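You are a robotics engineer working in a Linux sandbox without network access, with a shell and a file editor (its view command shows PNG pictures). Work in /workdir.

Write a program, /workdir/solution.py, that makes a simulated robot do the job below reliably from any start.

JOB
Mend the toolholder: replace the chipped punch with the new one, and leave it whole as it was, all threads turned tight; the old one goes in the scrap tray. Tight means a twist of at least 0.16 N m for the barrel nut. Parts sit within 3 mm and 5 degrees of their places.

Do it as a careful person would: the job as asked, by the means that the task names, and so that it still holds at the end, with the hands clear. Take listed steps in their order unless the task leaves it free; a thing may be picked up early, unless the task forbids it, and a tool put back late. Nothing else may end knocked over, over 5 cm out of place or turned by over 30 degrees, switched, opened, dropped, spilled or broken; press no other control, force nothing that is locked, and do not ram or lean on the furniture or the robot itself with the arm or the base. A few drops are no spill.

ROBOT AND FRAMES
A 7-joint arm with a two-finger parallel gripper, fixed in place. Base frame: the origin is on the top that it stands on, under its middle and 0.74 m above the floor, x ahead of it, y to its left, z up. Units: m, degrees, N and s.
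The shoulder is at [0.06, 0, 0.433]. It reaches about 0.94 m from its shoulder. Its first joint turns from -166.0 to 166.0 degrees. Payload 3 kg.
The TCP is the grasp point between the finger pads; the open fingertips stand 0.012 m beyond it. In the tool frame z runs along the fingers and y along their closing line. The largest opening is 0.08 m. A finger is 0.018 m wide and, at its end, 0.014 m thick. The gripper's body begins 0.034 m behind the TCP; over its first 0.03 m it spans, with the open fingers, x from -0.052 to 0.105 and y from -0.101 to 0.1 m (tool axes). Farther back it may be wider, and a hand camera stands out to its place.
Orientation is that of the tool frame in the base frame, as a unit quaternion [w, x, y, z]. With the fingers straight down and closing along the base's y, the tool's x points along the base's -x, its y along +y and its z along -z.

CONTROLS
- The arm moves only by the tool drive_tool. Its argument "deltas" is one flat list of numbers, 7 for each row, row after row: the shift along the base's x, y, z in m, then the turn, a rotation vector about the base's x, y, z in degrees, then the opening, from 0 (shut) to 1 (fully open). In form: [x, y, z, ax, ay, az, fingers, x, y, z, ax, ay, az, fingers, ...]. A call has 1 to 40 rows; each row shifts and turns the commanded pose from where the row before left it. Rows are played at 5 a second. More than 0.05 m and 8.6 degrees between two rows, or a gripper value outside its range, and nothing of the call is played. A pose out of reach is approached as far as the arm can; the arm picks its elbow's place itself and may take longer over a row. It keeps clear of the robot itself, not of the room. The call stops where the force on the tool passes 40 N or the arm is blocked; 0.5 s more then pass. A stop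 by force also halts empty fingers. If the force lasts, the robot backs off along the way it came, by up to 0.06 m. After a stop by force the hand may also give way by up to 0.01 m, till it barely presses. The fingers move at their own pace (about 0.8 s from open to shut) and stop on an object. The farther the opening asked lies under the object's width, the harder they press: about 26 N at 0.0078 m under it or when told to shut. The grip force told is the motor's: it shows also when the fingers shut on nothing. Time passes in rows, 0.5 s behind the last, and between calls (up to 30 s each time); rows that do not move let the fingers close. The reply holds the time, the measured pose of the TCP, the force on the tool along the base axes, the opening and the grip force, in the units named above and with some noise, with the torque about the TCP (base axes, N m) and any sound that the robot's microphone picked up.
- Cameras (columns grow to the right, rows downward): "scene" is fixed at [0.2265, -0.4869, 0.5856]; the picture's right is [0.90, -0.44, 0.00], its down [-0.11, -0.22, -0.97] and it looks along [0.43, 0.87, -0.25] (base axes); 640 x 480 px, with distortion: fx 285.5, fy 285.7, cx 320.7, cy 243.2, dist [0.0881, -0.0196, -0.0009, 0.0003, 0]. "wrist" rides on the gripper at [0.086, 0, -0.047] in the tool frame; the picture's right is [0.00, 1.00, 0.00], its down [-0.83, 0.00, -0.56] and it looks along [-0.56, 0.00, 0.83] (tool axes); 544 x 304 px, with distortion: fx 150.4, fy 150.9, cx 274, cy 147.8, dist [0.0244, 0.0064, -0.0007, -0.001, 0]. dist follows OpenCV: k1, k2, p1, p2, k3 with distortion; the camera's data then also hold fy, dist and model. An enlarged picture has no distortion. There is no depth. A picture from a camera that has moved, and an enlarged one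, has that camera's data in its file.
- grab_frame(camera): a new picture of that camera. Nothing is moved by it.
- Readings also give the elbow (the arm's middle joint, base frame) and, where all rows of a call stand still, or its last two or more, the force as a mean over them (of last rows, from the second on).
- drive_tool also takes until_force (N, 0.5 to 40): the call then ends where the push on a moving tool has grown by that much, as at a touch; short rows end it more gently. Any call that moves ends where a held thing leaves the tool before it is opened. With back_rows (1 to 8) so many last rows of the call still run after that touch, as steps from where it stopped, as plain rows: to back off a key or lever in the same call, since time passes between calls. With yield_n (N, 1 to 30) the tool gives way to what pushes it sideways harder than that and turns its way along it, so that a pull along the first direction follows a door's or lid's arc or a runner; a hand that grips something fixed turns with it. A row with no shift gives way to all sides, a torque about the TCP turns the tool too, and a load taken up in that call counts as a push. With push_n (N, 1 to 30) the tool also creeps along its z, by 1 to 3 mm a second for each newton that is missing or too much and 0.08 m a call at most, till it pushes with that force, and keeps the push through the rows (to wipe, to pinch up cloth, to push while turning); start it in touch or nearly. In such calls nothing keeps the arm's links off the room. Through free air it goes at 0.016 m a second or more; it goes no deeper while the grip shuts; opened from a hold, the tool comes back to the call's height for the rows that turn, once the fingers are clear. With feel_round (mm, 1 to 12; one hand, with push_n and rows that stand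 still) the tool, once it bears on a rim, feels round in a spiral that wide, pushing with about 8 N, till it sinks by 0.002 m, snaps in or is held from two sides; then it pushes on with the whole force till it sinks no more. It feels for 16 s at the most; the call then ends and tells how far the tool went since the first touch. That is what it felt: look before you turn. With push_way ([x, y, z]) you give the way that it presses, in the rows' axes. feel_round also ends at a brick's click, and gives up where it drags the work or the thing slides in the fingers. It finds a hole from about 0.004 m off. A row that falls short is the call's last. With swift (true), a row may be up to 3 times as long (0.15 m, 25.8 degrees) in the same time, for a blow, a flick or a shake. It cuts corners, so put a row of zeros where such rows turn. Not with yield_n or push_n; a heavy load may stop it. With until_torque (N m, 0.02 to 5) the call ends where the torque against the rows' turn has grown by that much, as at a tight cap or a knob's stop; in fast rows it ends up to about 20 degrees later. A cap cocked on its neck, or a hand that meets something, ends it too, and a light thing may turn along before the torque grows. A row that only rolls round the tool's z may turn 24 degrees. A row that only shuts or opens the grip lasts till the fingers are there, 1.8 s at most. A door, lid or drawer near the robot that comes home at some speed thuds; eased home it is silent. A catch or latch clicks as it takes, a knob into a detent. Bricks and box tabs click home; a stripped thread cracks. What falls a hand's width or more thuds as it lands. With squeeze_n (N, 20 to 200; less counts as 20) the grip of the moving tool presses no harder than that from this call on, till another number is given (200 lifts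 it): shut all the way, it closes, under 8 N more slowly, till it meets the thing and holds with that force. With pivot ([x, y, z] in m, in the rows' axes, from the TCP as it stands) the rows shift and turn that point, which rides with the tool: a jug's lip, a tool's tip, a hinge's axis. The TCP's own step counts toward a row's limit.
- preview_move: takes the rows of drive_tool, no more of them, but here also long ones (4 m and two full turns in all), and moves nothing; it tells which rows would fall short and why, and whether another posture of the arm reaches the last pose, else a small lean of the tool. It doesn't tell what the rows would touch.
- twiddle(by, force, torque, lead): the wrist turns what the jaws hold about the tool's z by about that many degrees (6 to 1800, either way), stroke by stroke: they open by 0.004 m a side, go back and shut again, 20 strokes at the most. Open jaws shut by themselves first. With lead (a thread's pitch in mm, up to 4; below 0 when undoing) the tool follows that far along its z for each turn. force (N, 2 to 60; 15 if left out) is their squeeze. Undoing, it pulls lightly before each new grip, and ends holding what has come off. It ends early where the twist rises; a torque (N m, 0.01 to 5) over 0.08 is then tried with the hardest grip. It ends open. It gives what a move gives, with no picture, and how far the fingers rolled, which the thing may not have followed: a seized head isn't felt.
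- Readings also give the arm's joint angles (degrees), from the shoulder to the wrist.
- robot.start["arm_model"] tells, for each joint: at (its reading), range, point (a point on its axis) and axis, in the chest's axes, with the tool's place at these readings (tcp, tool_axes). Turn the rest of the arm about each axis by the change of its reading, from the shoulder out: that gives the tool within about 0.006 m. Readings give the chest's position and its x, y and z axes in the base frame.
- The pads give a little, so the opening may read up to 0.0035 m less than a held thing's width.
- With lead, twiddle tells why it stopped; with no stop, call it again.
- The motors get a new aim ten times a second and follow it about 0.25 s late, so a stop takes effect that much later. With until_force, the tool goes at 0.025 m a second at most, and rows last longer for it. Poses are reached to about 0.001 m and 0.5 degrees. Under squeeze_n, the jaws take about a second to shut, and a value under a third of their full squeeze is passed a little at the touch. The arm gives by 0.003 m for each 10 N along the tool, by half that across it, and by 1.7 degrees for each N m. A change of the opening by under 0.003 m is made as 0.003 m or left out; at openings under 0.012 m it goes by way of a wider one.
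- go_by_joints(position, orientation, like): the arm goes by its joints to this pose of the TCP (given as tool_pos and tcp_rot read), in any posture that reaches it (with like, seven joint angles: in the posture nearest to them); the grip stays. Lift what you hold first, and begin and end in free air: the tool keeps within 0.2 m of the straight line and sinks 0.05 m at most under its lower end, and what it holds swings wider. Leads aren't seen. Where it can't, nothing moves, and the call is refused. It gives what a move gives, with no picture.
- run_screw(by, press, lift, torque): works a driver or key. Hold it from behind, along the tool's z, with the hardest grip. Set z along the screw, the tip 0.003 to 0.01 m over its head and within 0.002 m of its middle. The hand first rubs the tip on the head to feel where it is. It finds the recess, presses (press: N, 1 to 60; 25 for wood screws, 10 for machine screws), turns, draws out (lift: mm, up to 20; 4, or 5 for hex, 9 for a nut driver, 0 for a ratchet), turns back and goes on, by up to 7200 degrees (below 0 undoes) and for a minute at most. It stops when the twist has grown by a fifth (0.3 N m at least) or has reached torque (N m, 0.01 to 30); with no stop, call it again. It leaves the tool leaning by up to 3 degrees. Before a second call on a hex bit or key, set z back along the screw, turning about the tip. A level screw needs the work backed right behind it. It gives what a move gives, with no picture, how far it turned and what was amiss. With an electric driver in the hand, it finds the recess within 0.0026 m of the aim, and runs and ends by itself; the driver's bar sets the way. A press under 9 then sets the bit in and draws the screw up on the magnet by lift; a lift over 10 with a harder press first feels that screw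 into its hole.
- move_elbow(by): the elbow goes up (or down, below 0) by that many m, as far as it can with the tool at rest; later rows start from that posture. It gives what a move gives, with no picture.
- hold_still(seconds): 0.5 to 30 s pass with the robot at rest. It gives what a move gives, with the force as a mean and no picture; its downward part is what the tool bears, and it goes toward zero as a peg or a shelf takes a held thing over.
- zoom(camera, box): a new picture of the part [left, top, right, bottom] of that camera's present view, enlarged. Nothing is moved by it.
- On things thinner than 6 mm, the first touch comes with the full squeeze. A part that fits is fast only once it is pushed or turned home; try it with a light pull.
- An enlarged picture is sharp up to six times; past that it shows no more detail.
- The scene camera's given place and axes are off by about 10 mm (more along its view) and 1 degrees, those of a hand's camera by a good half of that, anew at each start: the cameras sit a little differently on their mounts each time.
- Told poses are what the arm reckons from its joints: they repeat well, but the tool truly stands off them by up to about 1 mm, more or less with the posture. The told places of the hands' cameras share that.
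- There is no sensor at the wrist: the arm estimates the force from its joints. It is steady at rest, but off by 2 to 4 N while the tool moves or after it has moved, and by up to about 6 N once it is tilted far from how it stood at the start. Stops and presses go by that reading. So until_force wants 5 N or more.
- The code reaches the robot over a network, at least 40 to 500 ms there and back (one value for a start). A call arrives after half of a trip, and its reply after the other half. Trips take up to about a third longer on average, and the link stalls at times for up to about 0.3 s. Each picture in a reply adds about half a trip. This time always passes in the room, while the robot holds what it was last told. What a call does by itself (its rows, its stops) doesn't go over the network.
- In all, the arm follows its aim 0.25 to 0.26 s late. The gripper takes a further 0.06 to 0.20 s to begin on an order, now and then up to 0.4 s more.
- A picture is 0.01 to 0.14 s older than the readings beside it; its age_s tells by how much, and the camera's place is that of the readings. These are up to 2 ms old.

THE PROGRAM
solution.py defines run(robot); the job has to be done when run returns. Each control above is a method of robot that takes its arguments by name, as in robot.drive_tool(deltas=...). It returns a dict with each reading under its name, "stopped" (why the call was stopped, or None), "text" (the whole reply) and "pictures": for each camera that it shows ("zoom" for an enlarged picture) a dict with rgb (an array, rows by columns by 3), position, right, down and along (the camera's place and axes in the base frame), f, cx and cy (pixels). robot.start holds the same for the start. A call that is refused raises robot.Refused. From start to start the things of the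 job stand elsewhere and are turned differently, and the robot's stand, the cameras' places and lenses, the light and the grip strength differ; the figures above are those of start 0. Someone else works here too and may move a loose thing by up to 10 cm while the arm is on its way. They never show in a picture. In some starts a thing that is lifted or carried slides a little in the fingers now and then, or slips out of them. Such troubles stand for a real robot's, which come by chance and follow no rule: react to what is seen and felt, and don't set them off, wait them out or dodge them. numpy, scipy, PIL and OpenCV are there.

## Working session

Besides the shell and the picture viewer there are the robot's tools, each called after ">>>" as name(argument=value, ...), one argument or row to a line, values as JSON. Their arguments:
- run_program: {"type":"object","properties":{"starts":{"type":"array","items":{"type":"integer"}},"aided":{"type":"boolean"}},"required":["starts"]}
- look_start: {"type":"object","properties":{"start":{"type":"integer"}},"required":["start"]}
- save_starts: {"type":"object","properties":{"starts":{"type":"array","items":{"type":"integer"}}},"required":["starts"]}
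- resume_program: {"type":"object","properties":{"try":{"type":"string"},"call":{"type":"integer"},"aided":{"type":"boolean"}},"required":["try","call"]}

Start 0 reads:
clock: 0.0
tool_pos: [0.4657, 0.3103, 0.3323]
tcp_rot: [0.0, 0.0, 1.0, 0.0]
wrist_force: [0.0, 0.0, 0.0]
moment: [0.0, 0.0, 0.0]
finger_gap: 0.0801
grip_force: 0.1
joint angles: [36.7, 1.3, 0.7, 132.7, 0.0, 46.0, 37.4]
elbow: [0.1309, 0.0542, 0.747]
chest position: [-0.0001, -0.0, 0.4329]
chest axes: [[1.0, 0.0002, 0.0], [-0.0002, 1.0, 0.0], [0.0, 0.0, 1.0]]
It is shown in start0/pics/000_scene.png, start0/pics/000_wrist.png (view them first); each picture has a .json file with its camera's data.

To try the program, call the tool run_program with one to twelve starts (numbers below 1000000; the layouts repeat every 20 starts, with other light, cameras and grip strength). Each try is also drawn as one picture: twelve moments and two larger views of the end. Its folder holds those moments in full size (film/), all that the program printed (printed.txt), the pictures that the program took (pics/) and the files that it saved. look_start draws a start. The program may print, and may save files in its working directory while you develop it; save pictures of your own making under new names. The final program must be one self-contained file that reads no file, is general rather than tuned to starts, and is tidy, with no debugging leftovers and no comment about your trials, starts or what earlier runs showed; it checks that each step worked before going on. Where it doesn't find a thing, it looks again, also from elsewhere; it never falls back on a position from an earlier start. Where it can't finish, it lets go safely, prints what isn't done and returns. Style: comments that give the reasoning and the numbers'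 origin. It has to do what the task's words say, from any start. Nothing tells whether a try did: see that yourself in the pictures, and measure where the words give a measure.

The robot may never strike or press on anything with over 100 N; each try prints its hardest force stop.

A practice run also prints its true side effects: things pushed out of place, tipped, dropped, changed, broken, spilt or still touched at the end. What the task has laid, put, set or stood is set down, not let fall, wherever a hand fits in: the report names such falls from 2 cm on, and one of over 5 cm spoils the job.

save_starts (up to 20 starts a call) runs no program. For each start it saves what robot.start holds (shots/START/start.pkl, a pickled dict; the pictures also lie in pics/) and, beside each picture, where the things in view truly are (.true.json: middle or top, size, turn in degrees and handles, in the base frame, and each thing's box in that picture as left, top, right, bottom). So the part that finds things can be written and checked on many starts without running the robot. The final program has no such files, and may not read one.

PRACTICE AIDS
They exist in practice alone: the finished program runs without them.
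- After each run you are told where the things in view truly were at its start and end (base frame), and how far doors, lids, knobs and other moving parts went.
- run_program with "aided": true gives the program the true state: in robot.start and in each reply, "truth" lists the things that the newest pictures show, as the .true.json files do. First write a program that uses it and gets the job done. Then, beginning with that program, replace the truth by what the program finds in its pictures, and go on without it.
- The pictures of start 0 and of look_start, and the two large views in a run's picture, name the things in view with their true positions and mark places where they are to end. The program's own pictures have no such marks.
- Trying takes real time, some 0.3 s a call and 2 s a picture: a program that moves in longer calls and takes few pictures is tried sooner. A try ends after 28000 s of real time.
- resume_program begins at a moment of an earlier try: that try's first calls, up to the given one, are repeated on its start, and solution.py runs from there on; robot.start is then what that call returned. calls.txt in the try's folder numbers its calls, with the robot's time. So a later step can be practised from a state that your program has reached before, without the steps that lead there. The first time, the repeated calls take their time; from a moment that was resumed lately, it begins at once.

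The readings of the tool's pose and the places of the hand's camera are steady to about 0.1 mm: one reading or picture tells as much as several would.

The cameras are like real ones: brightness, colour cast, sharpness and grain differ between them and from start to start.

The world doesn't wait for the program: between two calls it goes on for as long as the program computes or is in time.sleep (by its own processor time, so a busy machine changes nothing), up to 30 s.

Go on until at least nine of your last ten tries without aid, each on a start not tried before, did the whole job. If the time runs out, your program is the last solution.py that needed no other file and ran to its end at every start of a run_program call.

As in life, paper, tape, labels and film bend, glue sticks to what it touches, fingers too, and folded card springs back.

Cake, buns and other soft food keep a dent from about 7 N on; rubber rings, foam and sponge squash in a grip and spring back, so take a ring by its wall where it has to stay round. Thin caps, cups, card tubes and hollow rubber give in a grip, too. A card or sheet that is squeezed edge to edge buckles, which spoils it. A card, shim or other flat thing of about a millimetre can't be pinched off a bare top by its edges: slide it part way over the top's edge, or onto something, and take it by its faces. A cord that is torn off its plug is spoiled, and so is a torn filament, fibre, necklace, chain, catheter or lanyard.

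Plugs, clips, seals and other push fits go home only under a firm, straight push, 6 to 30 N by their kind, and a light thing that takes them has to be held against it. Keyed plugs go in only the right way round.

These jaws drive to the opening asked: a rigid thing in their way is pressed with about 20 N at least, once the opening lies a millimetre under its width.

```bash
cd /workdir; ls -laR . | head -50; cat start0/pics/*.json
```

```text
.:
total 16
drwxr-xr-x  4 agent agent 4096 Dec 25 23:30 .
drwxr-xr-x 22 root  root  4096 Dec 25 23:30 ..
drwxr-xr-x  2 agent agent 4096 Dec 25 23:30 pics
drwxr-xr-x  3 agent agent 4096 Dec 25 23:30 start0

./pics:
total 8
drwxr-xr-x 2 agent agent 4096 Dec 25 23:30 .
drwxr-xr-x 4 agent agent 4096 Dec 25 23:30 ..

./start0:
total 12
drwxr-xr-x 3 agent agent 4096 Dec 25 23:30 .
drwxr-xr-x 4 agent agent 4096 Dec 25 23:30 ..
drwxr-xr-x 2 agent agent 4096 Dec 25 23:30 pics

./start0/pics:
total 536
drwxr-xr-x 2 agent agent   4096 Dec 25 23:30 .
drwxr-xr-x 3 agent agent   4096 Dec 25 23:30 ..
-rw-r--r-- 1 agent agent    278 Jan  1  1970 000_scene.json
-rw-r--r-- 1 agent agent 334803 Jan  1  1970 000_scene.png
-rw-r--r-- 1 agent agent    273 Jan  1  1970 000_wrist.json
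-rw-r--r-- 1 agent agent 193807 Jan  1  1970 000_wrist.png
{"position": [0.2265, -0.4869, 0.5856], "right": [0.8958, -0.4444, 0.0], "down": [-0.1114, -0.2246, -0.9681], "along": [0.4302, 0.8672, -0.2507], "f": 285.5, "cx": 320.7, "cy": 243.2, "fy": 285.7, "dist": [0.0881, -0.0196, -0.0009, 0.0003, 0], "model": "radial", "age_s": 0.082}{"position": [0.3805, 0.3113, 0.3797], "right": [-0.0011, 1.0, -0.0004], "down": [0.8264, 0.0012, 0.5631], "along": [0.5631, 0.0003, -0.8264], "f": 150.4, "cx": 274.0, "cy": 147.8, "fy": 150.9, "dist": [0.0244, 0.0064, -0.0007, -0.001, 0], "model": "radial", "age_s": 0.02}
```

View /workdir/start0/pics/000_scene.png

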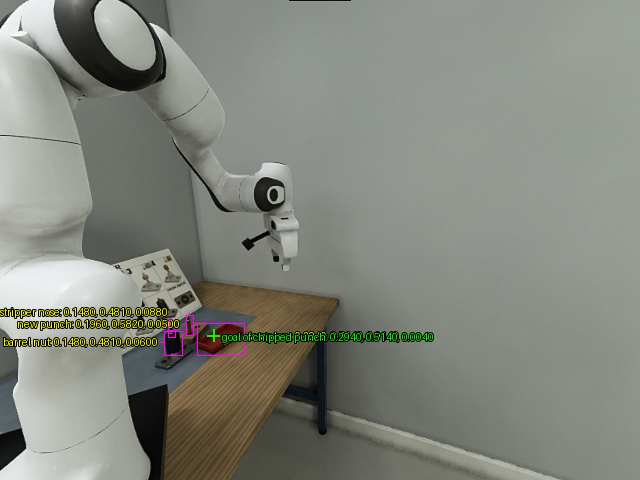

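View /workdir/start0/pics/000_wrist.png

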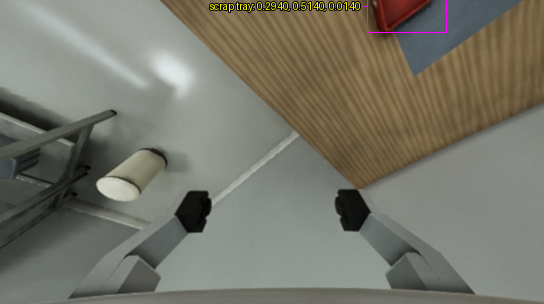

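>>> save_starts(
  starts=[0,1,2,3,4,5,6,7,8,9,10,11,12,13,14,15,16,17,18,19],
)

```text
shots/0: start.pkl, pics/000_scene.true.json, pics/000_wrist.true.json
shots/1: start.pkl, pics/000_scene.true.json, pics/000_wrist.true.json
shots/2: start.pkl, pics/000_scene.true.json, pics/000_wrist.true.json
shots/3: start.pkl, pics/000_scene.true.json, pics/000_wrist.true.json
shots/4: start.pkl, pics/000_scene.true.json, pics/000_wrist.true.json
shots/5: start.pkl, pics/000_scene.true.json, pics/000_wrist.true.json
shots/6: start.pkl, pics/000_scene.true.json, pics/000_wrist.true.json
shots/7: start.pkl, pics/000_scene.true.json, pics/000_wrist.true.json
shots/8: start.pkl, pics/000_scene.true.json, pics/000_wrist.true.json
shots/9: start.pkl, pics/000_scene.true.json, pics/000_wrist.true.json
shots/10: start.pkl, pics/000_scene.true.json, pics/000_wrist.true.json
shots/11: start.pkl, pics/000_scene.true.json, pics/000_wrist.true.json
shots/12: start.pkl, pics/000_scene.true.json, pics/000_wrist.true.json
shots/13: start.pkl, pics/000_scene.true.json, pics/000_wrist.true.json
shots/14: start.pkl, pics/000_scene.true.json, pics/000_wrist.true.json
shots/15: start.pkl, pics/000_scene.true.json, pics/000_wrist.true.json
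shots/16: start.pkl, pics/000_scene.true.json, pics/000_wrist.true.json
shots/17: start.pkl, pics/000_scene.true.json, pics/000_wrist.true.json
shots/18: start.pkl, pics/000_scene.true.json, pics/000_wrist.true.json
shots/19: start.pkl, pics/000_scene.true.json, pics/000_wrist.true.json
```

>>> look_start(
  start=1,
)

```text
clock: 0.0
tool_pos: [0.0527, 0.5275, 0.2702]
tcp_rot: [0.0, 0.0, 1.0, 0.001]
wrist_force: [0.0, 0.0, 0.0]
moment: [0.0, 0.0, 0.0]
finger_gap: 0.08
grip_force: 0.1
joint angles: [104.4, 10.6, -13.5, 131.7, 4.1, 38.0, 87.9]
elbow: [0.045, 0.138, 0.7289]
chest position: [0.0001, 0.0001, 0.433]
chest axes: [[1.0, 0.0, 0.0], [0.0, 1.0, 0.0], [0.0, 0.0, 1.0]]
pictures: runs/002_start1/pics/000_scene.png, runs/002_start1/pics/000_wrist.png
```

```bash
cd /workdir; cat shots/0/pics/*.true.json; echo; python3 -c "
import pickle
d=pickle.load(open('shots/0/start.pkl','rb'))
for k,v in d.items():
    if k=='pictures':
        for c,p in v.items(): print(c,{a:(b if a!='rgb' else b.shape) for a,b in p.items()})
    else: print(k,v)
"; ls shots/0/pics; nproc; free -g; python3 -V; pip list 2>/dev/null
```

```text
{"time_s": 0.0, "things": [{"name": "new punch", "centre": [0.196, 0.582, 0.05], "size": [0.018, 0.018, 0.08], "yaw": 56.0, "tilt": 0, "foot_top_z": [0.01, 0.09], "box": [186, 315, 193, 335]}, {"name": "stripper nose", "centre": [0.148, 0.481, 0.088], "size": [0.028, 0.028, 0.021], "yaw": 45.0, "tilt": 0, "foot_top_z": [0.077, 0.098], "box": [168, 330, 175, 337]}, {"name": "barrel nut", "centre": [0.148, 0.481, 0.06], "size": [0.042, 0.042, 0.057], "yaw": 45.0, "tilt": 0, "foot_top_z": [0.031, 0.088], "box": [164, 331, 182, 355]}, {"name": "unit scrap", "top": [0.294, 0.514, 0.004], "size": [0.134, 0.079], "yaw": 35.0}, {"name": "scrap tray", "centre":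 [0.294, 0.514, 0.014], "size": [0.14, 0.085, 0.028], "yaw": 35.0, "tilt": 0, "foot_top_z": [0.0, 0.028], "box": [197, 323, 244, 355]}]}{"time_s": 0.0, "things": [{"name": "new punch", "centre": [0.196, 0.582, 0.05], "size": [0.018, 0.018, 0.08], "yaw": 56.0, "tilt": 0, "foot_top_z": [0.01, 0.09]}, {"name": "stripper nose", "centre": [0.148, 0.481, 0.088], "size": [0.028, 0.028, 0.021], "yaw": 45.0, "tilt": 0, "foot_top_z": [0.077, 0.098]}, {"name": "barrel nut", "centre": [0.148, 0.481, 0.06], "size": [0.042, 0.042, 0.057], "yaw": 45.0, "tilt": 0, "foot_top_z": [0.031, 0.088]}, {"name": "unit scrap", "top": [0.294, 0.514, 0.004], "size": [0.134, 0.079], "yaw": 35.0}, {"name": "scrap tray", "centre": [0.294, 0.514, 0.014], "size": [0.14, 0.085, 0.028], "yaw": 35.0, "tilt": 0, "foot_top_z": [0.0, 0.028], "box": [367, -18, 446, 32]}]}
stopped None
text clock: 0.0
tool_pos: [0.4657, 0.3103, 0.3323]
tcp_rot: [0.0, 0.0, 1.0, 0.0]
wrist_force: [0.0, 0.0, 0.0]
moment: [0.0, 0.0, 0.0]
finger_gap: 0.0801
grip_force: 0.1
joint angles: [36.7, 1.3, 0.7, 132.7, 0.0, 46.0, 37.4]
elbow: [0.1309, 0.0542, 0.747]
chest position: [-0.0001, -0.0, 0.4329]
chest axes: [[1.0, 0.0002, 0.0], [-0.0002, 1.0, 0.0], [0.0, 0.0, 1.0]]
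clock 0.0
tool_pos [0.4657, 0.3103, 0.3323]
tcp_rot [0.0, 0.0, 1.0, 0.0]
wrist_force [0.0, 0.0, 0.0]
moment [0.0, 0.0, 0.0]
finger_gap 0.0801
grip_force 0.1
joint angles [36.7, 1.3, 0.7, 132.7, 0.0, 46.0, 37.4]
elbow [0.1309, 0.0542, 0.747]
chest position [-0.0001, -0.0, 0.4329]
chest axes [[1.0, 0.0002, 0.0], [-0.0002, 1.0, 0.0], [0.0, 0.0, 1.0]]
scene {'position': array([ 0.2265, -0.4869,  0.5856]), 'right': array([ 0.8958, -0.4444,  0.    ]), 'down': array([-0.1114, -0.2246, -0.9681]), 'along': array([ 0.4302,  0.8672, -0.2507]), 'f': 285.5, 'cx': 320.7, 'cy': 243.2, 'fy': 285.7, 'dist': array([ 0.0881, -0.0196, -0.0009,  0.0003,  0.    ]), 'model': 'radial', 'age_s': 0.082, 'rgb': (480, 640, 3)}
wrist {'position': array([0.3805, 0.3113, 0.3797]), 'right': array([-1.1e-03,  1.0e+00, -4.0e-04]), 'down': array([0.8264, 0.0012, 0.5631]), 'along': array([ 5.631e-01,  3.000e-04, -8.264e-01]), 'f': 150.4, 'cx': 274.0, 'cy': 147.8, 'fy': 150.9, 'dist': array([ 0.0244,  0.0064, -0.0007, -0.001 ,  0.    ]), 'model': 'radial', 'age_s': 0.02, 'rgb': (304, 544, 3)}
arm_model {'at': [36.68, 1.3, 0.72, 132.75, -0.02, 45.97, 37.38], 'range': [[-164.0, 164.0], [-99.0, 99.0], [-164.0, 164.0], [6.0, 174.0], [-164.0, 164.0], [-33.0, 179.0], [-209.0, 119.0]], 'point': [[0.06, 0.0, 0.0], [0.06, 0.0, 0.0], [0.0657, 0.0043, 0.316], [0.1313, 0.0544, 0.3141], [0.3961, 0.2569, 0.1064], [0.3961, 0.2569, 0.1064], [0.466, 0.3103, -0.0006]], 'axis': [[0.0, 0.0, 1.0], [-0.5973, 0.802, 0.0], [0.0181, 0.0135, 0.9997], [-0.6073, 0.7945, 0.0003], [0.5709, 0.4367, -0.6952], [-0.6075, 0.7943, 0.0], [-0.0002, -0.0001, -1.0]], 'slides': [False, False, False, False, False, False, False], 'tcp': [0.4659, 0.3103, -0.1006], 'tool_axes': [[-1.0, -0.0005, 0.0002], [-0.0005, 1.0, -0.0001], [-0.0002, -0.0001, -1.0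]]}
000_scene.json
000_scene.png
000_scene.true.json
000_wrist.json
000_wrist.png
000_wrist.true.json
2
               total        used        free      shared  buff/cache   available
Mem:               3           0           3           0           0           3
Swap:              0           0           0
Python 3.13.15
```

View /workdir/runs/002_start1/pics/000_scene.png

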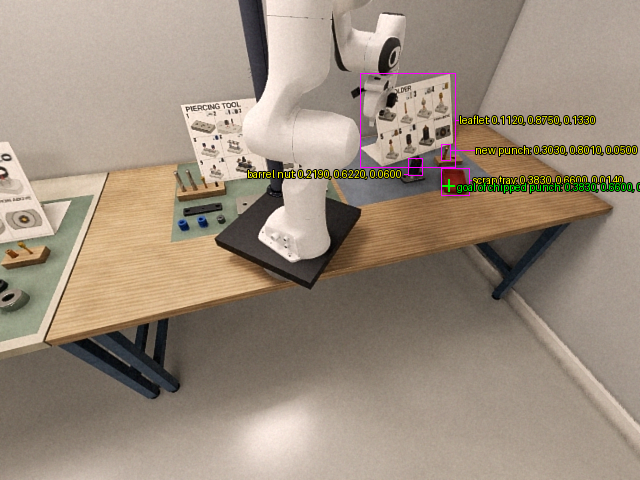

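View /workdir/runs/002_start1/pics/000_wrist.png

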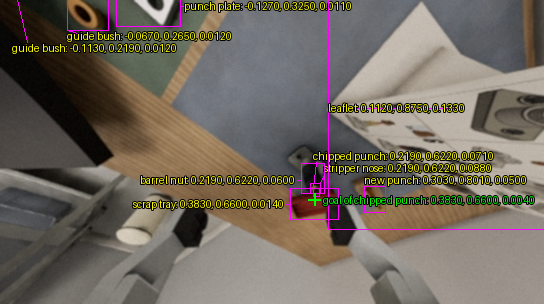

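```bash
cd /workdir; python3 -c "
import pickle,json,numpy as np
from PIL import Image
for s in range(20):
    d=pickle.load(open(f'shots/{s}/start.pkl','rb'))
    print('==',s,d['tool_pos'],d['tcp_rot'],d['joint angles'],'scene',d['pictures']['scene']['position'],d['pictures']['scene']['f'],d['pictures']['wrist']['f'],d['pictures']['wrist']['rgb'].shape, d['pictures']['scene']['rgb'].shape, d['chest position'])
    seen={}
    for c in ['scene','wrist']:
        for t in json.load(open(f'shots/{s}/pics/000_{c}.true.json'))['things']:
            seen.setdefault((t['name'],tuple(t.get('centre',t.get('top')))),[t,''])[1]+=(c[0] if 'box' in t else '')
    for k,(t,c) in seen.items():
        print('   ',t['name'],t.get('centre',t.get('top')),t['size'],t['yaw'],c)
for k in range(4):
    W=Image.new('RGB',(1920,960))
    for i in range(5):
        s=k*5+i
        d=pickle.load(open(f'shots/{s}/start.pkl','rb'))
        W.paste(Image.fromarray(d['pictures']['scene']['rgb']),((i%3)*640,(i//3)*480))
    W.save(f'/tmp/sc{k}.png')
"
```

```text
== 0 [0.4657, 0.3103, 0.3323] [0.0, 0.0, 1.0, 0.0] [36.7, 1.3, 0.7, 132.7, 0.0, 46.0, 37.4] scene [ 0.2265 -0.4869  0.5856] 285.5 150.4 (304, 544, 3) (480, 640, 3) [-0.0001, -0.0, 0.4329]
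    new punch [0.196, 0.582, 0.05] [0.018, 0.018, 0.08] 56.0 s
    stripper nose [0.148, 0.481, 0.088] [0.028, 0.028, 0.021] 45.0 s
    barrel nut [0.148, 0.481, 0.06] [0.042, 0.042, 0.057] 45.0 s
    unit scrap [0.294, 0.514, 0.004] [0.134, 0.079] 35.0 
    scrap tray [0.294, 0.514, 0.014] [0.14, 0.085, 0.028] 35.0 sw
== 1 [0.0527, 0.5275, 0.2702] [0.0, 0.0, 1.0, 0.001] [104.4, 10.6, -13.5, 131.7, 4.1, 38.0, 87.9] scene [ 0.395  -0.4911  0.7383] 279.0 150.4 (304, 544, 3) (480, 640, 3) [0.0001, 0.0001, 0.433]
    new punch [0.303, 0.801, 0.05] [0.018, 0.018, 0.08] 35.0 sw
    stripper nose [0.219, 0.622, 0.088] [0.028, 0.028, 0.021] 45.0 w
    barrel nut [0.219, 0.622, 0.06] [0.042, 0.042, 0.057] 45.0 sw
    chipped punch [0.219, 0.622, 0.071] [0.018, 0.018, 0.08] 45.0 w
    unit scrap [0.383, 0.66, 0.004] [0.134, 0.079] 109.0 
    punch plate [-0.127, 0.325, 0.011] [0.148, 0.044, 0.022] 45.0 w
    guide bush [-0.067, 0.265, 0.012] [0.03, 0.03, 0.023] 45.0 w
    leaflet [0.112, 0.875, 0.133] [0.42, 0.193, 0.265] 56.0 sw
    guide bush [-0.113, 0.219, 0.012] [0.03, 0.03, 0.023] 45.0 w
    scrap tray [0.383, 0.66, 0.014] [0.14, 0.085, 0.028] 109.0 sw
== 2 [0.2903, 0.2929, 0.3132] [0.0, -0.001, 1.0, 0.0] [49.3, -19.5, 2.7, 158.9, 1.4, 40.6, 50.7] scene [ 0.408  -0.6373  0.7477] 234.6 150.4 (304, 544, 3) (480, 640, 3) [-0.0001, 0.0, 0.433]
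    new punch [0.294, 0.747, 0.05] [0.018, 0.018, 0.08] 47.0 sw
    stripper nose [0.184, 0.587, 0.088] [0.028, 0.028, 0.021] 45.0 sw
    barrel nut [0.184, 0.587, 0.06] [0.042, 0.042, 0.057] 45.0 sw
    chipped punch [0.184, 0.587, 0.071] [0.018, 0.018, 0.08] 45.0 w
    unit scrap [0.378, 0.601, 0.004] [0.134, 0.079] 33.0 
    scrap tray [0.378, 0.601, 0.014] [0.14, 0.085, 0.028] 33.0 sw
== 3 [0.1011, 0.4155, 0.3509] [0.0, -0.001, 1.0, -0.001] [73.9, -16.2, 10.5, 148.9, 4.0, 47.2, 81.2] scene [ 0.3951 -0.637   0.7434] 231.1 150.4 (304, 544, 3) (480, 640, 3) [-0.0002, 0.0001, 0.433]
    new punch [0.266, 0.743, 0.05] [0.018, 0.018, 0.08] 64.0 sw
    stripper nose [0.184, 0.587, 0.088] [0.028, 0.028, 0.021] 45.0 w
    barrel nut [0.184, 0.587, 0.06] [0.042, 0.042, 0.057] 45.0 sw
    chipped punch [0.184, 0.587, 0.071] [0.018, 0.018, 0.08] 45.0 w
    unit scrap [0.401, 0.597, 0.004] [0.134, 0.079] 83.0 
    leaflet [-0.057, 0.656, 0.133] [0.42, 0.193, 0.265] 50.0 sw
== 4 [0.4733, 0.2994, 0.3107] [0.0, 0.001, 1.0, 0.0] [35.3, 3.4, 0.6, 133.9, 0.0, 42.7, 36.0] scene [ 0.2207 -0.6351  0.7473] 304.1 150.4 (304, 544, 3) (480, 640, 3) [0.0, 0.0, 0.4329]
    new punch [0.332, 0.66, 0.05] [0.018, 0.018, 0.08] 18.0 sw
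    stripper nose [0.184, 0.516, 0.088] [0.028, 0.028, 0.021] 45.0 s
    barrel nut [0.184, 0.516, 0.06] [0.042, 0.042, 0.057] 45.0 s
    unit scrap [0.323, 0.46, 0.004] [0.134, 0.079] -99.0 
    scrap tray [0.323, 0.46, 0.014] [0.14, 0.085, 0.028] -99.0 sw
== 5 [0.3567, 0.3091, 0.3008] [0.0, 0.0, 1.0, 0.0] [44.6, -8.1, 1.6, 149.7, 0.4, 38.4, 45.9] scene [0.2234 0.6433 0.5763] 202.4 150.4 (304, 544, 3) (480, 640, 3) [0.0001, 0.0, 0.433]
    new punch [0.364, 0.806, 0.05] [0.018, 0.018, 0.08] 45.0 sw
    stripper nose [0.254, 0.658, 0.088] [0.028, 0.028, 0.021] 45.0 sw
    barrel nut [0.254, 0.658, 0.06] [0.042, 0.042, 0.057] 45.0 sw
    chipped punch [0.254, 0.658, 0.071] [0.018, 0.018, 0.08] 45.0 sw
    unit scrap [0.22, 0.76, 0.004] [0.134, 0.079] 28.0 
== 6 [0.3877, 0.3636, 0.3438] [0.0, -0.001, 1.0, -0.001] [45.9, -3.2, 2.1, 136.3, 0.1, 46.9, 47.9] scene [0.2277 0.4967 0.5769] 234.0 150.4 (304, 544, 3) (480, 640, 3) [-0.0001, -0.0003, 0.4328]
    new punch [0.327, 0.659, 0.05] [0.018, 0.018, 0.08] 58.0 sw
    stripper nose [0.29, 0.552, 0.088] [0.028, 0.028, 0.021] 45.0 sw
    barrel nut [0.29, 0.552, 0.06] [0.042, 0.042, 0.057] 45.0 sw
    chipped punch [0.29, 0.552, 0.071] [0.018, 0.018, 0.08] 45.0 sw
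    unit scrap [0.451, 0.483, 0.004] [0.134, 0.079] 44.0 
    scrap tray [0.451, 0.483, 0.014] [0.14, 0.085, 0.028] 44.0 sw
== 7 [-0.0225, 0.4038, 0.28] [0.001, 0.0, 1.0, 0.0] [56.9, -11.0, 46.5, 153.1, 13.7, 35.3, 91.7] scene [ 0.4006 -0.4873  0.7413] 281.6 150.4 (304, 544, 3) (480, 640, 3) [0.0002, 0.0001, 0.433]
    new punch [0.303, 0.559, 0.05] [0.018, 0.018, 0.08] 35.0 sw
    stripper nose [0.184, 0.516, 0.088] [0.028, 0.028, 0.021] 45.0 w
    barrel nut [0.184, 0.516, 0.06] [0.042, 0.042, 0.057] 45.0 sw
    chipped punch [0.184, 0.516, 0.071] [0.018, 0.018, 0.08] 45.0 w
    unit scrap [0.126, 0.616, 0.004] [0.134, 0.079] 10.0 
    punch plate [-0.163, 0.219, 0.011] [0.148, 0.044, 0.022] 45.0 w
    scrap tray [0.126, 0.616, 0.014] [0.14, 0.085, 0.028] 10.0 sw
    leaflet [-0.021, 0.734, 0.133] [0.42, 0.193, 0.265] 45.0 sw
== 8 [0.2024, 0.4766, 0.2497] [0.0, 0.001, 1.0, 0.0] [73.6, 8.8, -0.2, 137.9, 0.1, 33.3, 73.4] scene [ 0.3953 -0.4857  0.5885] 238.8 150.4 (304, 544, 3) (480, 640, 3) [-0.0002, 0.0001, 0.433]
    new punch [0.316, 0.786, 0.05] [0.018, 0.018, 0.08] 44.0 sw
    stripper nose [0.219, 0.622, 0.088] [0.028, 0.028, 0.021] 45.0 w
    barrel nut [0.219, 0.622, 0.06] [0.042, 0.042, 0.057] 45.0 sw
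    chipped punch [0.219, 0.622, 0.071] [0.018, 0.018, 0.08] 45.0 w
    unit scrap [0.396, 0.704, 0.004] [0.134, 0.079] 41.0 
    scrap tray [0.396, 0.704, 0.014] [0.14, 0.085, 0.028] 41.0 sw
    leaflet [0.096, 0.839, 0.133] [0.42, 0.193, 0.265] 58.0 sw
    punch block [0.334, 0.803, 0.011] [0.11, 0.056, 0.022] 44.0 sw
    punch plate [-0.127, 0.325, 0.011] [0.148, 0.044, 0.022] 45.0 s
== 9 [0.2919, 0.413, 0.3221] [-0.001, 0.001, 1.0, 0.0] [59.2, -3.4, 1.4, 140.3, 0.2, 43.2, 60.6] scene [ 0.4013 -0.4857  0.7447] 279.2 150.4 (304, 544, 3) (480, 640, 3) [0.0001, 0.0001, 0.4329]
    new punch [0.305, 0.7, 0.05] [0.018, 0.018, 0.08] 40.0 sw
    stripper nose [0.219, 0.622, 0.088] [0.028, 0.028, 0.021] 45.0 w
    barrel nut [0.219, 0.622, 0.06] [0.042, 0.042, 0.057] 45.0 sw
    chipped punch [0.219, 0.622, 0.071] [0.018, 0.018, 0.08] 45.0 w
    unit scrap [0.195, 0.794, 0.004] [0.134, 0.079] -136.0 
    punch block [0.323, 0.716, 0.011] [0.11, 0.056, 0.022] 40.0 sw
== 10 [0.4716, 0.302, 0.3278] [0.0, 0.0, 1.0, 0.0] [35.8, 1.7, 0.6, 133.1, 0.0, 45.2, 36.4] scene [ 0.0594 -0.6445  0.739 ] 243.2 150.4 (304, 544, 3) (480, 640, 3) [-0.0001, 0.0001, 0.433]
    new punch [0.722, 0.333, 0.05] [0.018, 0.018, 0.08] -19.0 sw
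    stripper nose [0.545, 0.285, 0.088] [0.028, 0.028, 0.021] 0.0 w
    barrel nut [0.545, 0.285, 0.06] [0.042, 0.042, 0.057] 0.0 sw
    chipped punch [0.545, 0.285, 0.071] [0.018, 0.018, 0.08] 0.0 w
    unit scrap [0.579, 0.392, 0.004] [0.134, 0.079] 38.0 
    scrap tray [0.579, 0.392, 0.014] [0.14, 0.085, 0.028] 38.0 sw
    leaflet [0.537, 0.596, 0.133] [0.42, 0.193, 0.265] 1.0 sw
    punch block [0.744, 0.325, 0.011] [0.11, 0.056, 0.022] -19.0 sw
== 11 [0.337, 0.2916, 0.3028] [0.001, 0.0, 1.0, 0.0] [44.1, -12.7, 2.4, 154.3, 0.8, 38.3, 45.8] scene [ 0.2269 -0.6409  0.7395] 316.2 150.4 (304, 544, 3) (480, 640, 3) [0.0, 0.0001, 0.4329]
    new punch [0.259, 0.642, 0.05] [0.018, 0.018, 0.08] 42.0 sw
    stripper nose [0.184, 0.516, 0.088] [0.028, 0.028, 0.021] 45.0 s
    barrel nut [0.184, 0.516, 0.06] [0.042, 0.042, 0.057] 45.0 sw
    unit scrap [0.341, 0.504, 0.004] [0.134, 0.079] 31.0 
    scrap tray [0.341, 0.504, 0.014] [0.14, 0.085, 0.028] 31.0 sw
== 12 [0.2352, 0.3439, 0.3143] [0.001, -0.001, 1.0, 0.001] [61.2, -17.2, 2.0, 156.6, 0.8, 40.5, 62.3] scene [0.2241 0.4985 0.575 ] 249.4 150.4 (304, 544, 3) (480, 640, 3) [0.0002, -0.0001, 0.4329]
    new punch [0.398, 0.629, 0.05] [0.018, 0.018, 0.08] 68.0 sw
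    stripper nose [0.219, 0.552, 0.088] [0.028, 0.028, 0.021] 45.0 sw
    barrel nut [0.219, 0.552, 0.06] [0.042, 0.042, 0.057] 45.0 sw
    chipped punch [0.219, 0.552, 0.071] [0.018, 0.018, 0.08] 45.0 sw
    unit scrap [0.136, 0.602, 0.004] [0.134, 0.079] -123.0 
    scrap tray [0.136, 0.602, 0.014] [0.14, 0.085, 0.028] -123.0 sw
== 13 [0.5153, 0.2194, 0.3162] [0.0, -0.001, 1.0, 0.0] [25.6, 2.0, 0.2, 134.6, -0.1, 43.3, 25.6] scene [ 0.3974 -0.64    0.7385] 284.7 150.4 (304, 544, 3) (480, 640, 3) [-0.0001, -0.0, 0.4329]
    new punch [0.456, 0.725, 0.05] [0.018, 0.018, 0.08] 58.0 s
    barrel nut [0.254, 0.587, 0.06] [0.042, 0.042, 0.057] 45.0 s
    unit scrap [0.381, 0.56, 0.004] [0.134, 0.079] 98.0 
== 14 [-0.051, 0.4095, 0.3248] [0.0, 0.0, 1.0, -0.001] [57.0, -17.6, 49.2, 148.7, 19.0, 44.7, 91.0] scene [0.2162 0.6464 0.7352] 242.1 150.4 (304, 544, 3) (480, 640, 3) [-0.0001, -0.0001, 0.433]
    new punch [0.23, 0.665, 0.05] [0.018, 0.018, 0.08] 64.0 sw
    stripper nose [0.219, 0.552, 0.088] [0.028, 0.028, 0.021] 45.0 sw
    barrel nut [0.219, 0.552, 0.06] [0.042, 0.042, 0.057] 45.0 sw
    chipped punch [0.219, 0.552, 0.071] [0.018, 0.018, 0.08] 45.0 s
    unit scrap [0.417, 0.685, 0.004] [0.134, 0.079] 41.0 
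    punch plate [-0.127, 0.255, 0.011] [0.148, 0.044, 0.022] 45.0 sw
    leaflet [-0.021, 0.682, 0.133] [0.42, 0.193, 0.265] 45.0 sw
    screw shank [-0.226, 0.29, 0.024] [0.036, 0.036, 0.048] 45.0 sw
    guide bush [-0.067, 0.194, 0.012] [0.03, 0.03, 0.023] 45.0 sw
== 15 [0.2766, 0.4221, 0.2507] [0.0, 0.001, 1.0, 0.0] [62.6, 5.6, 0.3, 142.4, 0.0, 32.0, 63.0] scene [ 0.3929 -0.64    0.7406] 250.2 150.4 (304, 544, 3) (480, 640, 3) [0.0, 0.0, 0.433]
    new punch [0.272, 0.758, 0.05] [0.018, 0.018, 0.08] 39.0 sw
    stripper nose [0.184, 0.587, 0.088] [0.028, 0.028, 0.021] 45.0 w
    barrel nut [0.184, 0.587, 0.06] [0.042, 0.042, 0.057] 45.0 sw
    chipped punch [0.184, 0.587, 0.071] [0.018, 0.018, 0.08] 45.0 w
    unit scrap [0.367, 0.661, 0.004] [0.134, 0.079] -113.0 
    scrap tray [0.367, 0.661, 0.014] [0.14, 0.085, 0.028] -113.0 sw
    punch block [0.29, 0.773, 0.011] [0.11, 0.056, 0.022] 39.0 sw
    leaflet [0.007, 0.745, 0.133] [0.42, 0.193, 0.265] 55.0 sw
== 16 [-0.0143, 0.4578, 0.2887] [0.0, 0.0, 1.0, 0.0] [89.5, -1.1, 9.7, 143.6, 0.3, 37.5, 99.0] scene [ 0.3921 -0.4907  0.7406] 229.3 150.4 (304, 544, 3) (480, 640, 3) [-0.0001, -0.0, 0.4331]
    new punch [0.196, 0.73, 0.05] [0.018, 0.018, 0.08] 38.0 sw
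    stripper nose [0.184, 0.587, 0.088] [0.028, 0.028, 0.021] 45.0 w
    barrel nut [0.184, 0.587, 0.06] [0.042, 0.042, 0.057] 45.0 sw
    chipped punch [0.184, 0.587, 0.071] [0.018, 0.018, 0.08] 45.0 w
    unit scrap [0.385, 0.651, 0.004] [0.134, 0.079] 78.0 
    leaflet [-0.043, 0.727, 0.133] [0.42, 0.193, 0.265] 43.0 sw
    punch plate [-0.163, 0.29, 0.011] [0.148, 0.044, 0.022] 45.0 w
    guide bush [-0.103, 0.23, 0.012] [0.03, 0.03, 0.023] 45.0 w
    guide bush [-0.149, 0.184, 0.012] [0.03, 0.03, 0.023] 45.0 w
== 17 [0.4831, 0.2827, 0.2689] [0.0, -0.001, 1.0, 0.0] [33.6, 7.9, 0.1, 135.4, 0.0, 36.7, 33.7] scene [ 0.2277 -0.6335  0.7456] 225.2 150.4 (304, 544, 3) (480, 640, 3) [0.0001, -0.0001, 0.433]
    new punch [0.319, 0.792, 0.05] [0.018, 0.018, 0.08] 62.0 s
    barrel nut [0.219, 0.622, 0.06] [0.042, 0.042, 0.057] 45.0 s
    unit scrap [0.384, 0.632, 0.004] [0.134, 0.079] 14.0 
    scrap tray [0.384, 0.632, 0.014] [0.14, 0.085, 0.028] 14.0 sw
== 18 [0.0941, 0.4584, 0.3399] [0.0, 0.0, 1.0, 0.0] [72.9, -7.8, 12.8, 142.1, 2.4, 45.6, 83.9] scene [ 0.3966 -0.4857  0.746 ] 305.8 150.4 (304, 544, 3) (480, 640, 3) [0.0, 0.0001, 0.4331]
    new punch [0.276, 0.752, 0.05] [0.018, 0.018, 0.08] 61.0 sw
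    stripper nose [0.184, 0.587, 0.088] [0.028, 0.028, 0.021] 45.0 sw
    barrel nut [0.184, 0.587, 0.06] [0.042, 0.042, 0.057] 45.0 sw
    chipped punch [0.184, 0.587, 0.071] [0.018, 0.018, 0.08] 45.0 w
    unit scrap [0.276, 0.565, 0.004] [0.134, 0.079] 43.0 
    scrap tray [0.276, 0.565, 0.014] [0.14, 0.085, 0.028] 43.0 sw
    leaflet [-0.051, 0.728, 0.133] [0.42, 0.193, 0.265] 43.0 sw
== 19 [0.2786, 0.3999, 0.3355] [0.0, 0.0, 1.0, 0.0] [58.1, -7.8, 3.3, 143.1, 0.6, 44.7, 60.9] scene [0.0573 0.5    0.7361] 284.6 150.4 (304, 544, 3) (480, 640, 3) [0.0, 0.0, 0.433]
    new punch [0.285, 0.754, 0.05] [0.018, 0.018, 0.08] 41.0 sw
    stripper nose [0.184, 0.587, 0.088] [0.028, 0.028, 0.021] 45.0 sw
    barrel nut [0.184, 0.587, 0.06] [0.042, 0.042, 0.057] 45.0 sw
    chipped punch [0.184, 0.587, 0.071] [0.018, 0.018, 0.08] 45.0 sw
    unit scrap [0.342, 0.614, 0.004] [0.134, 0.079] 57.0 
    scrap tray [0.342, 0.614, 0.014] [0.14, 0.085, 0.028] 57.0 sw
```

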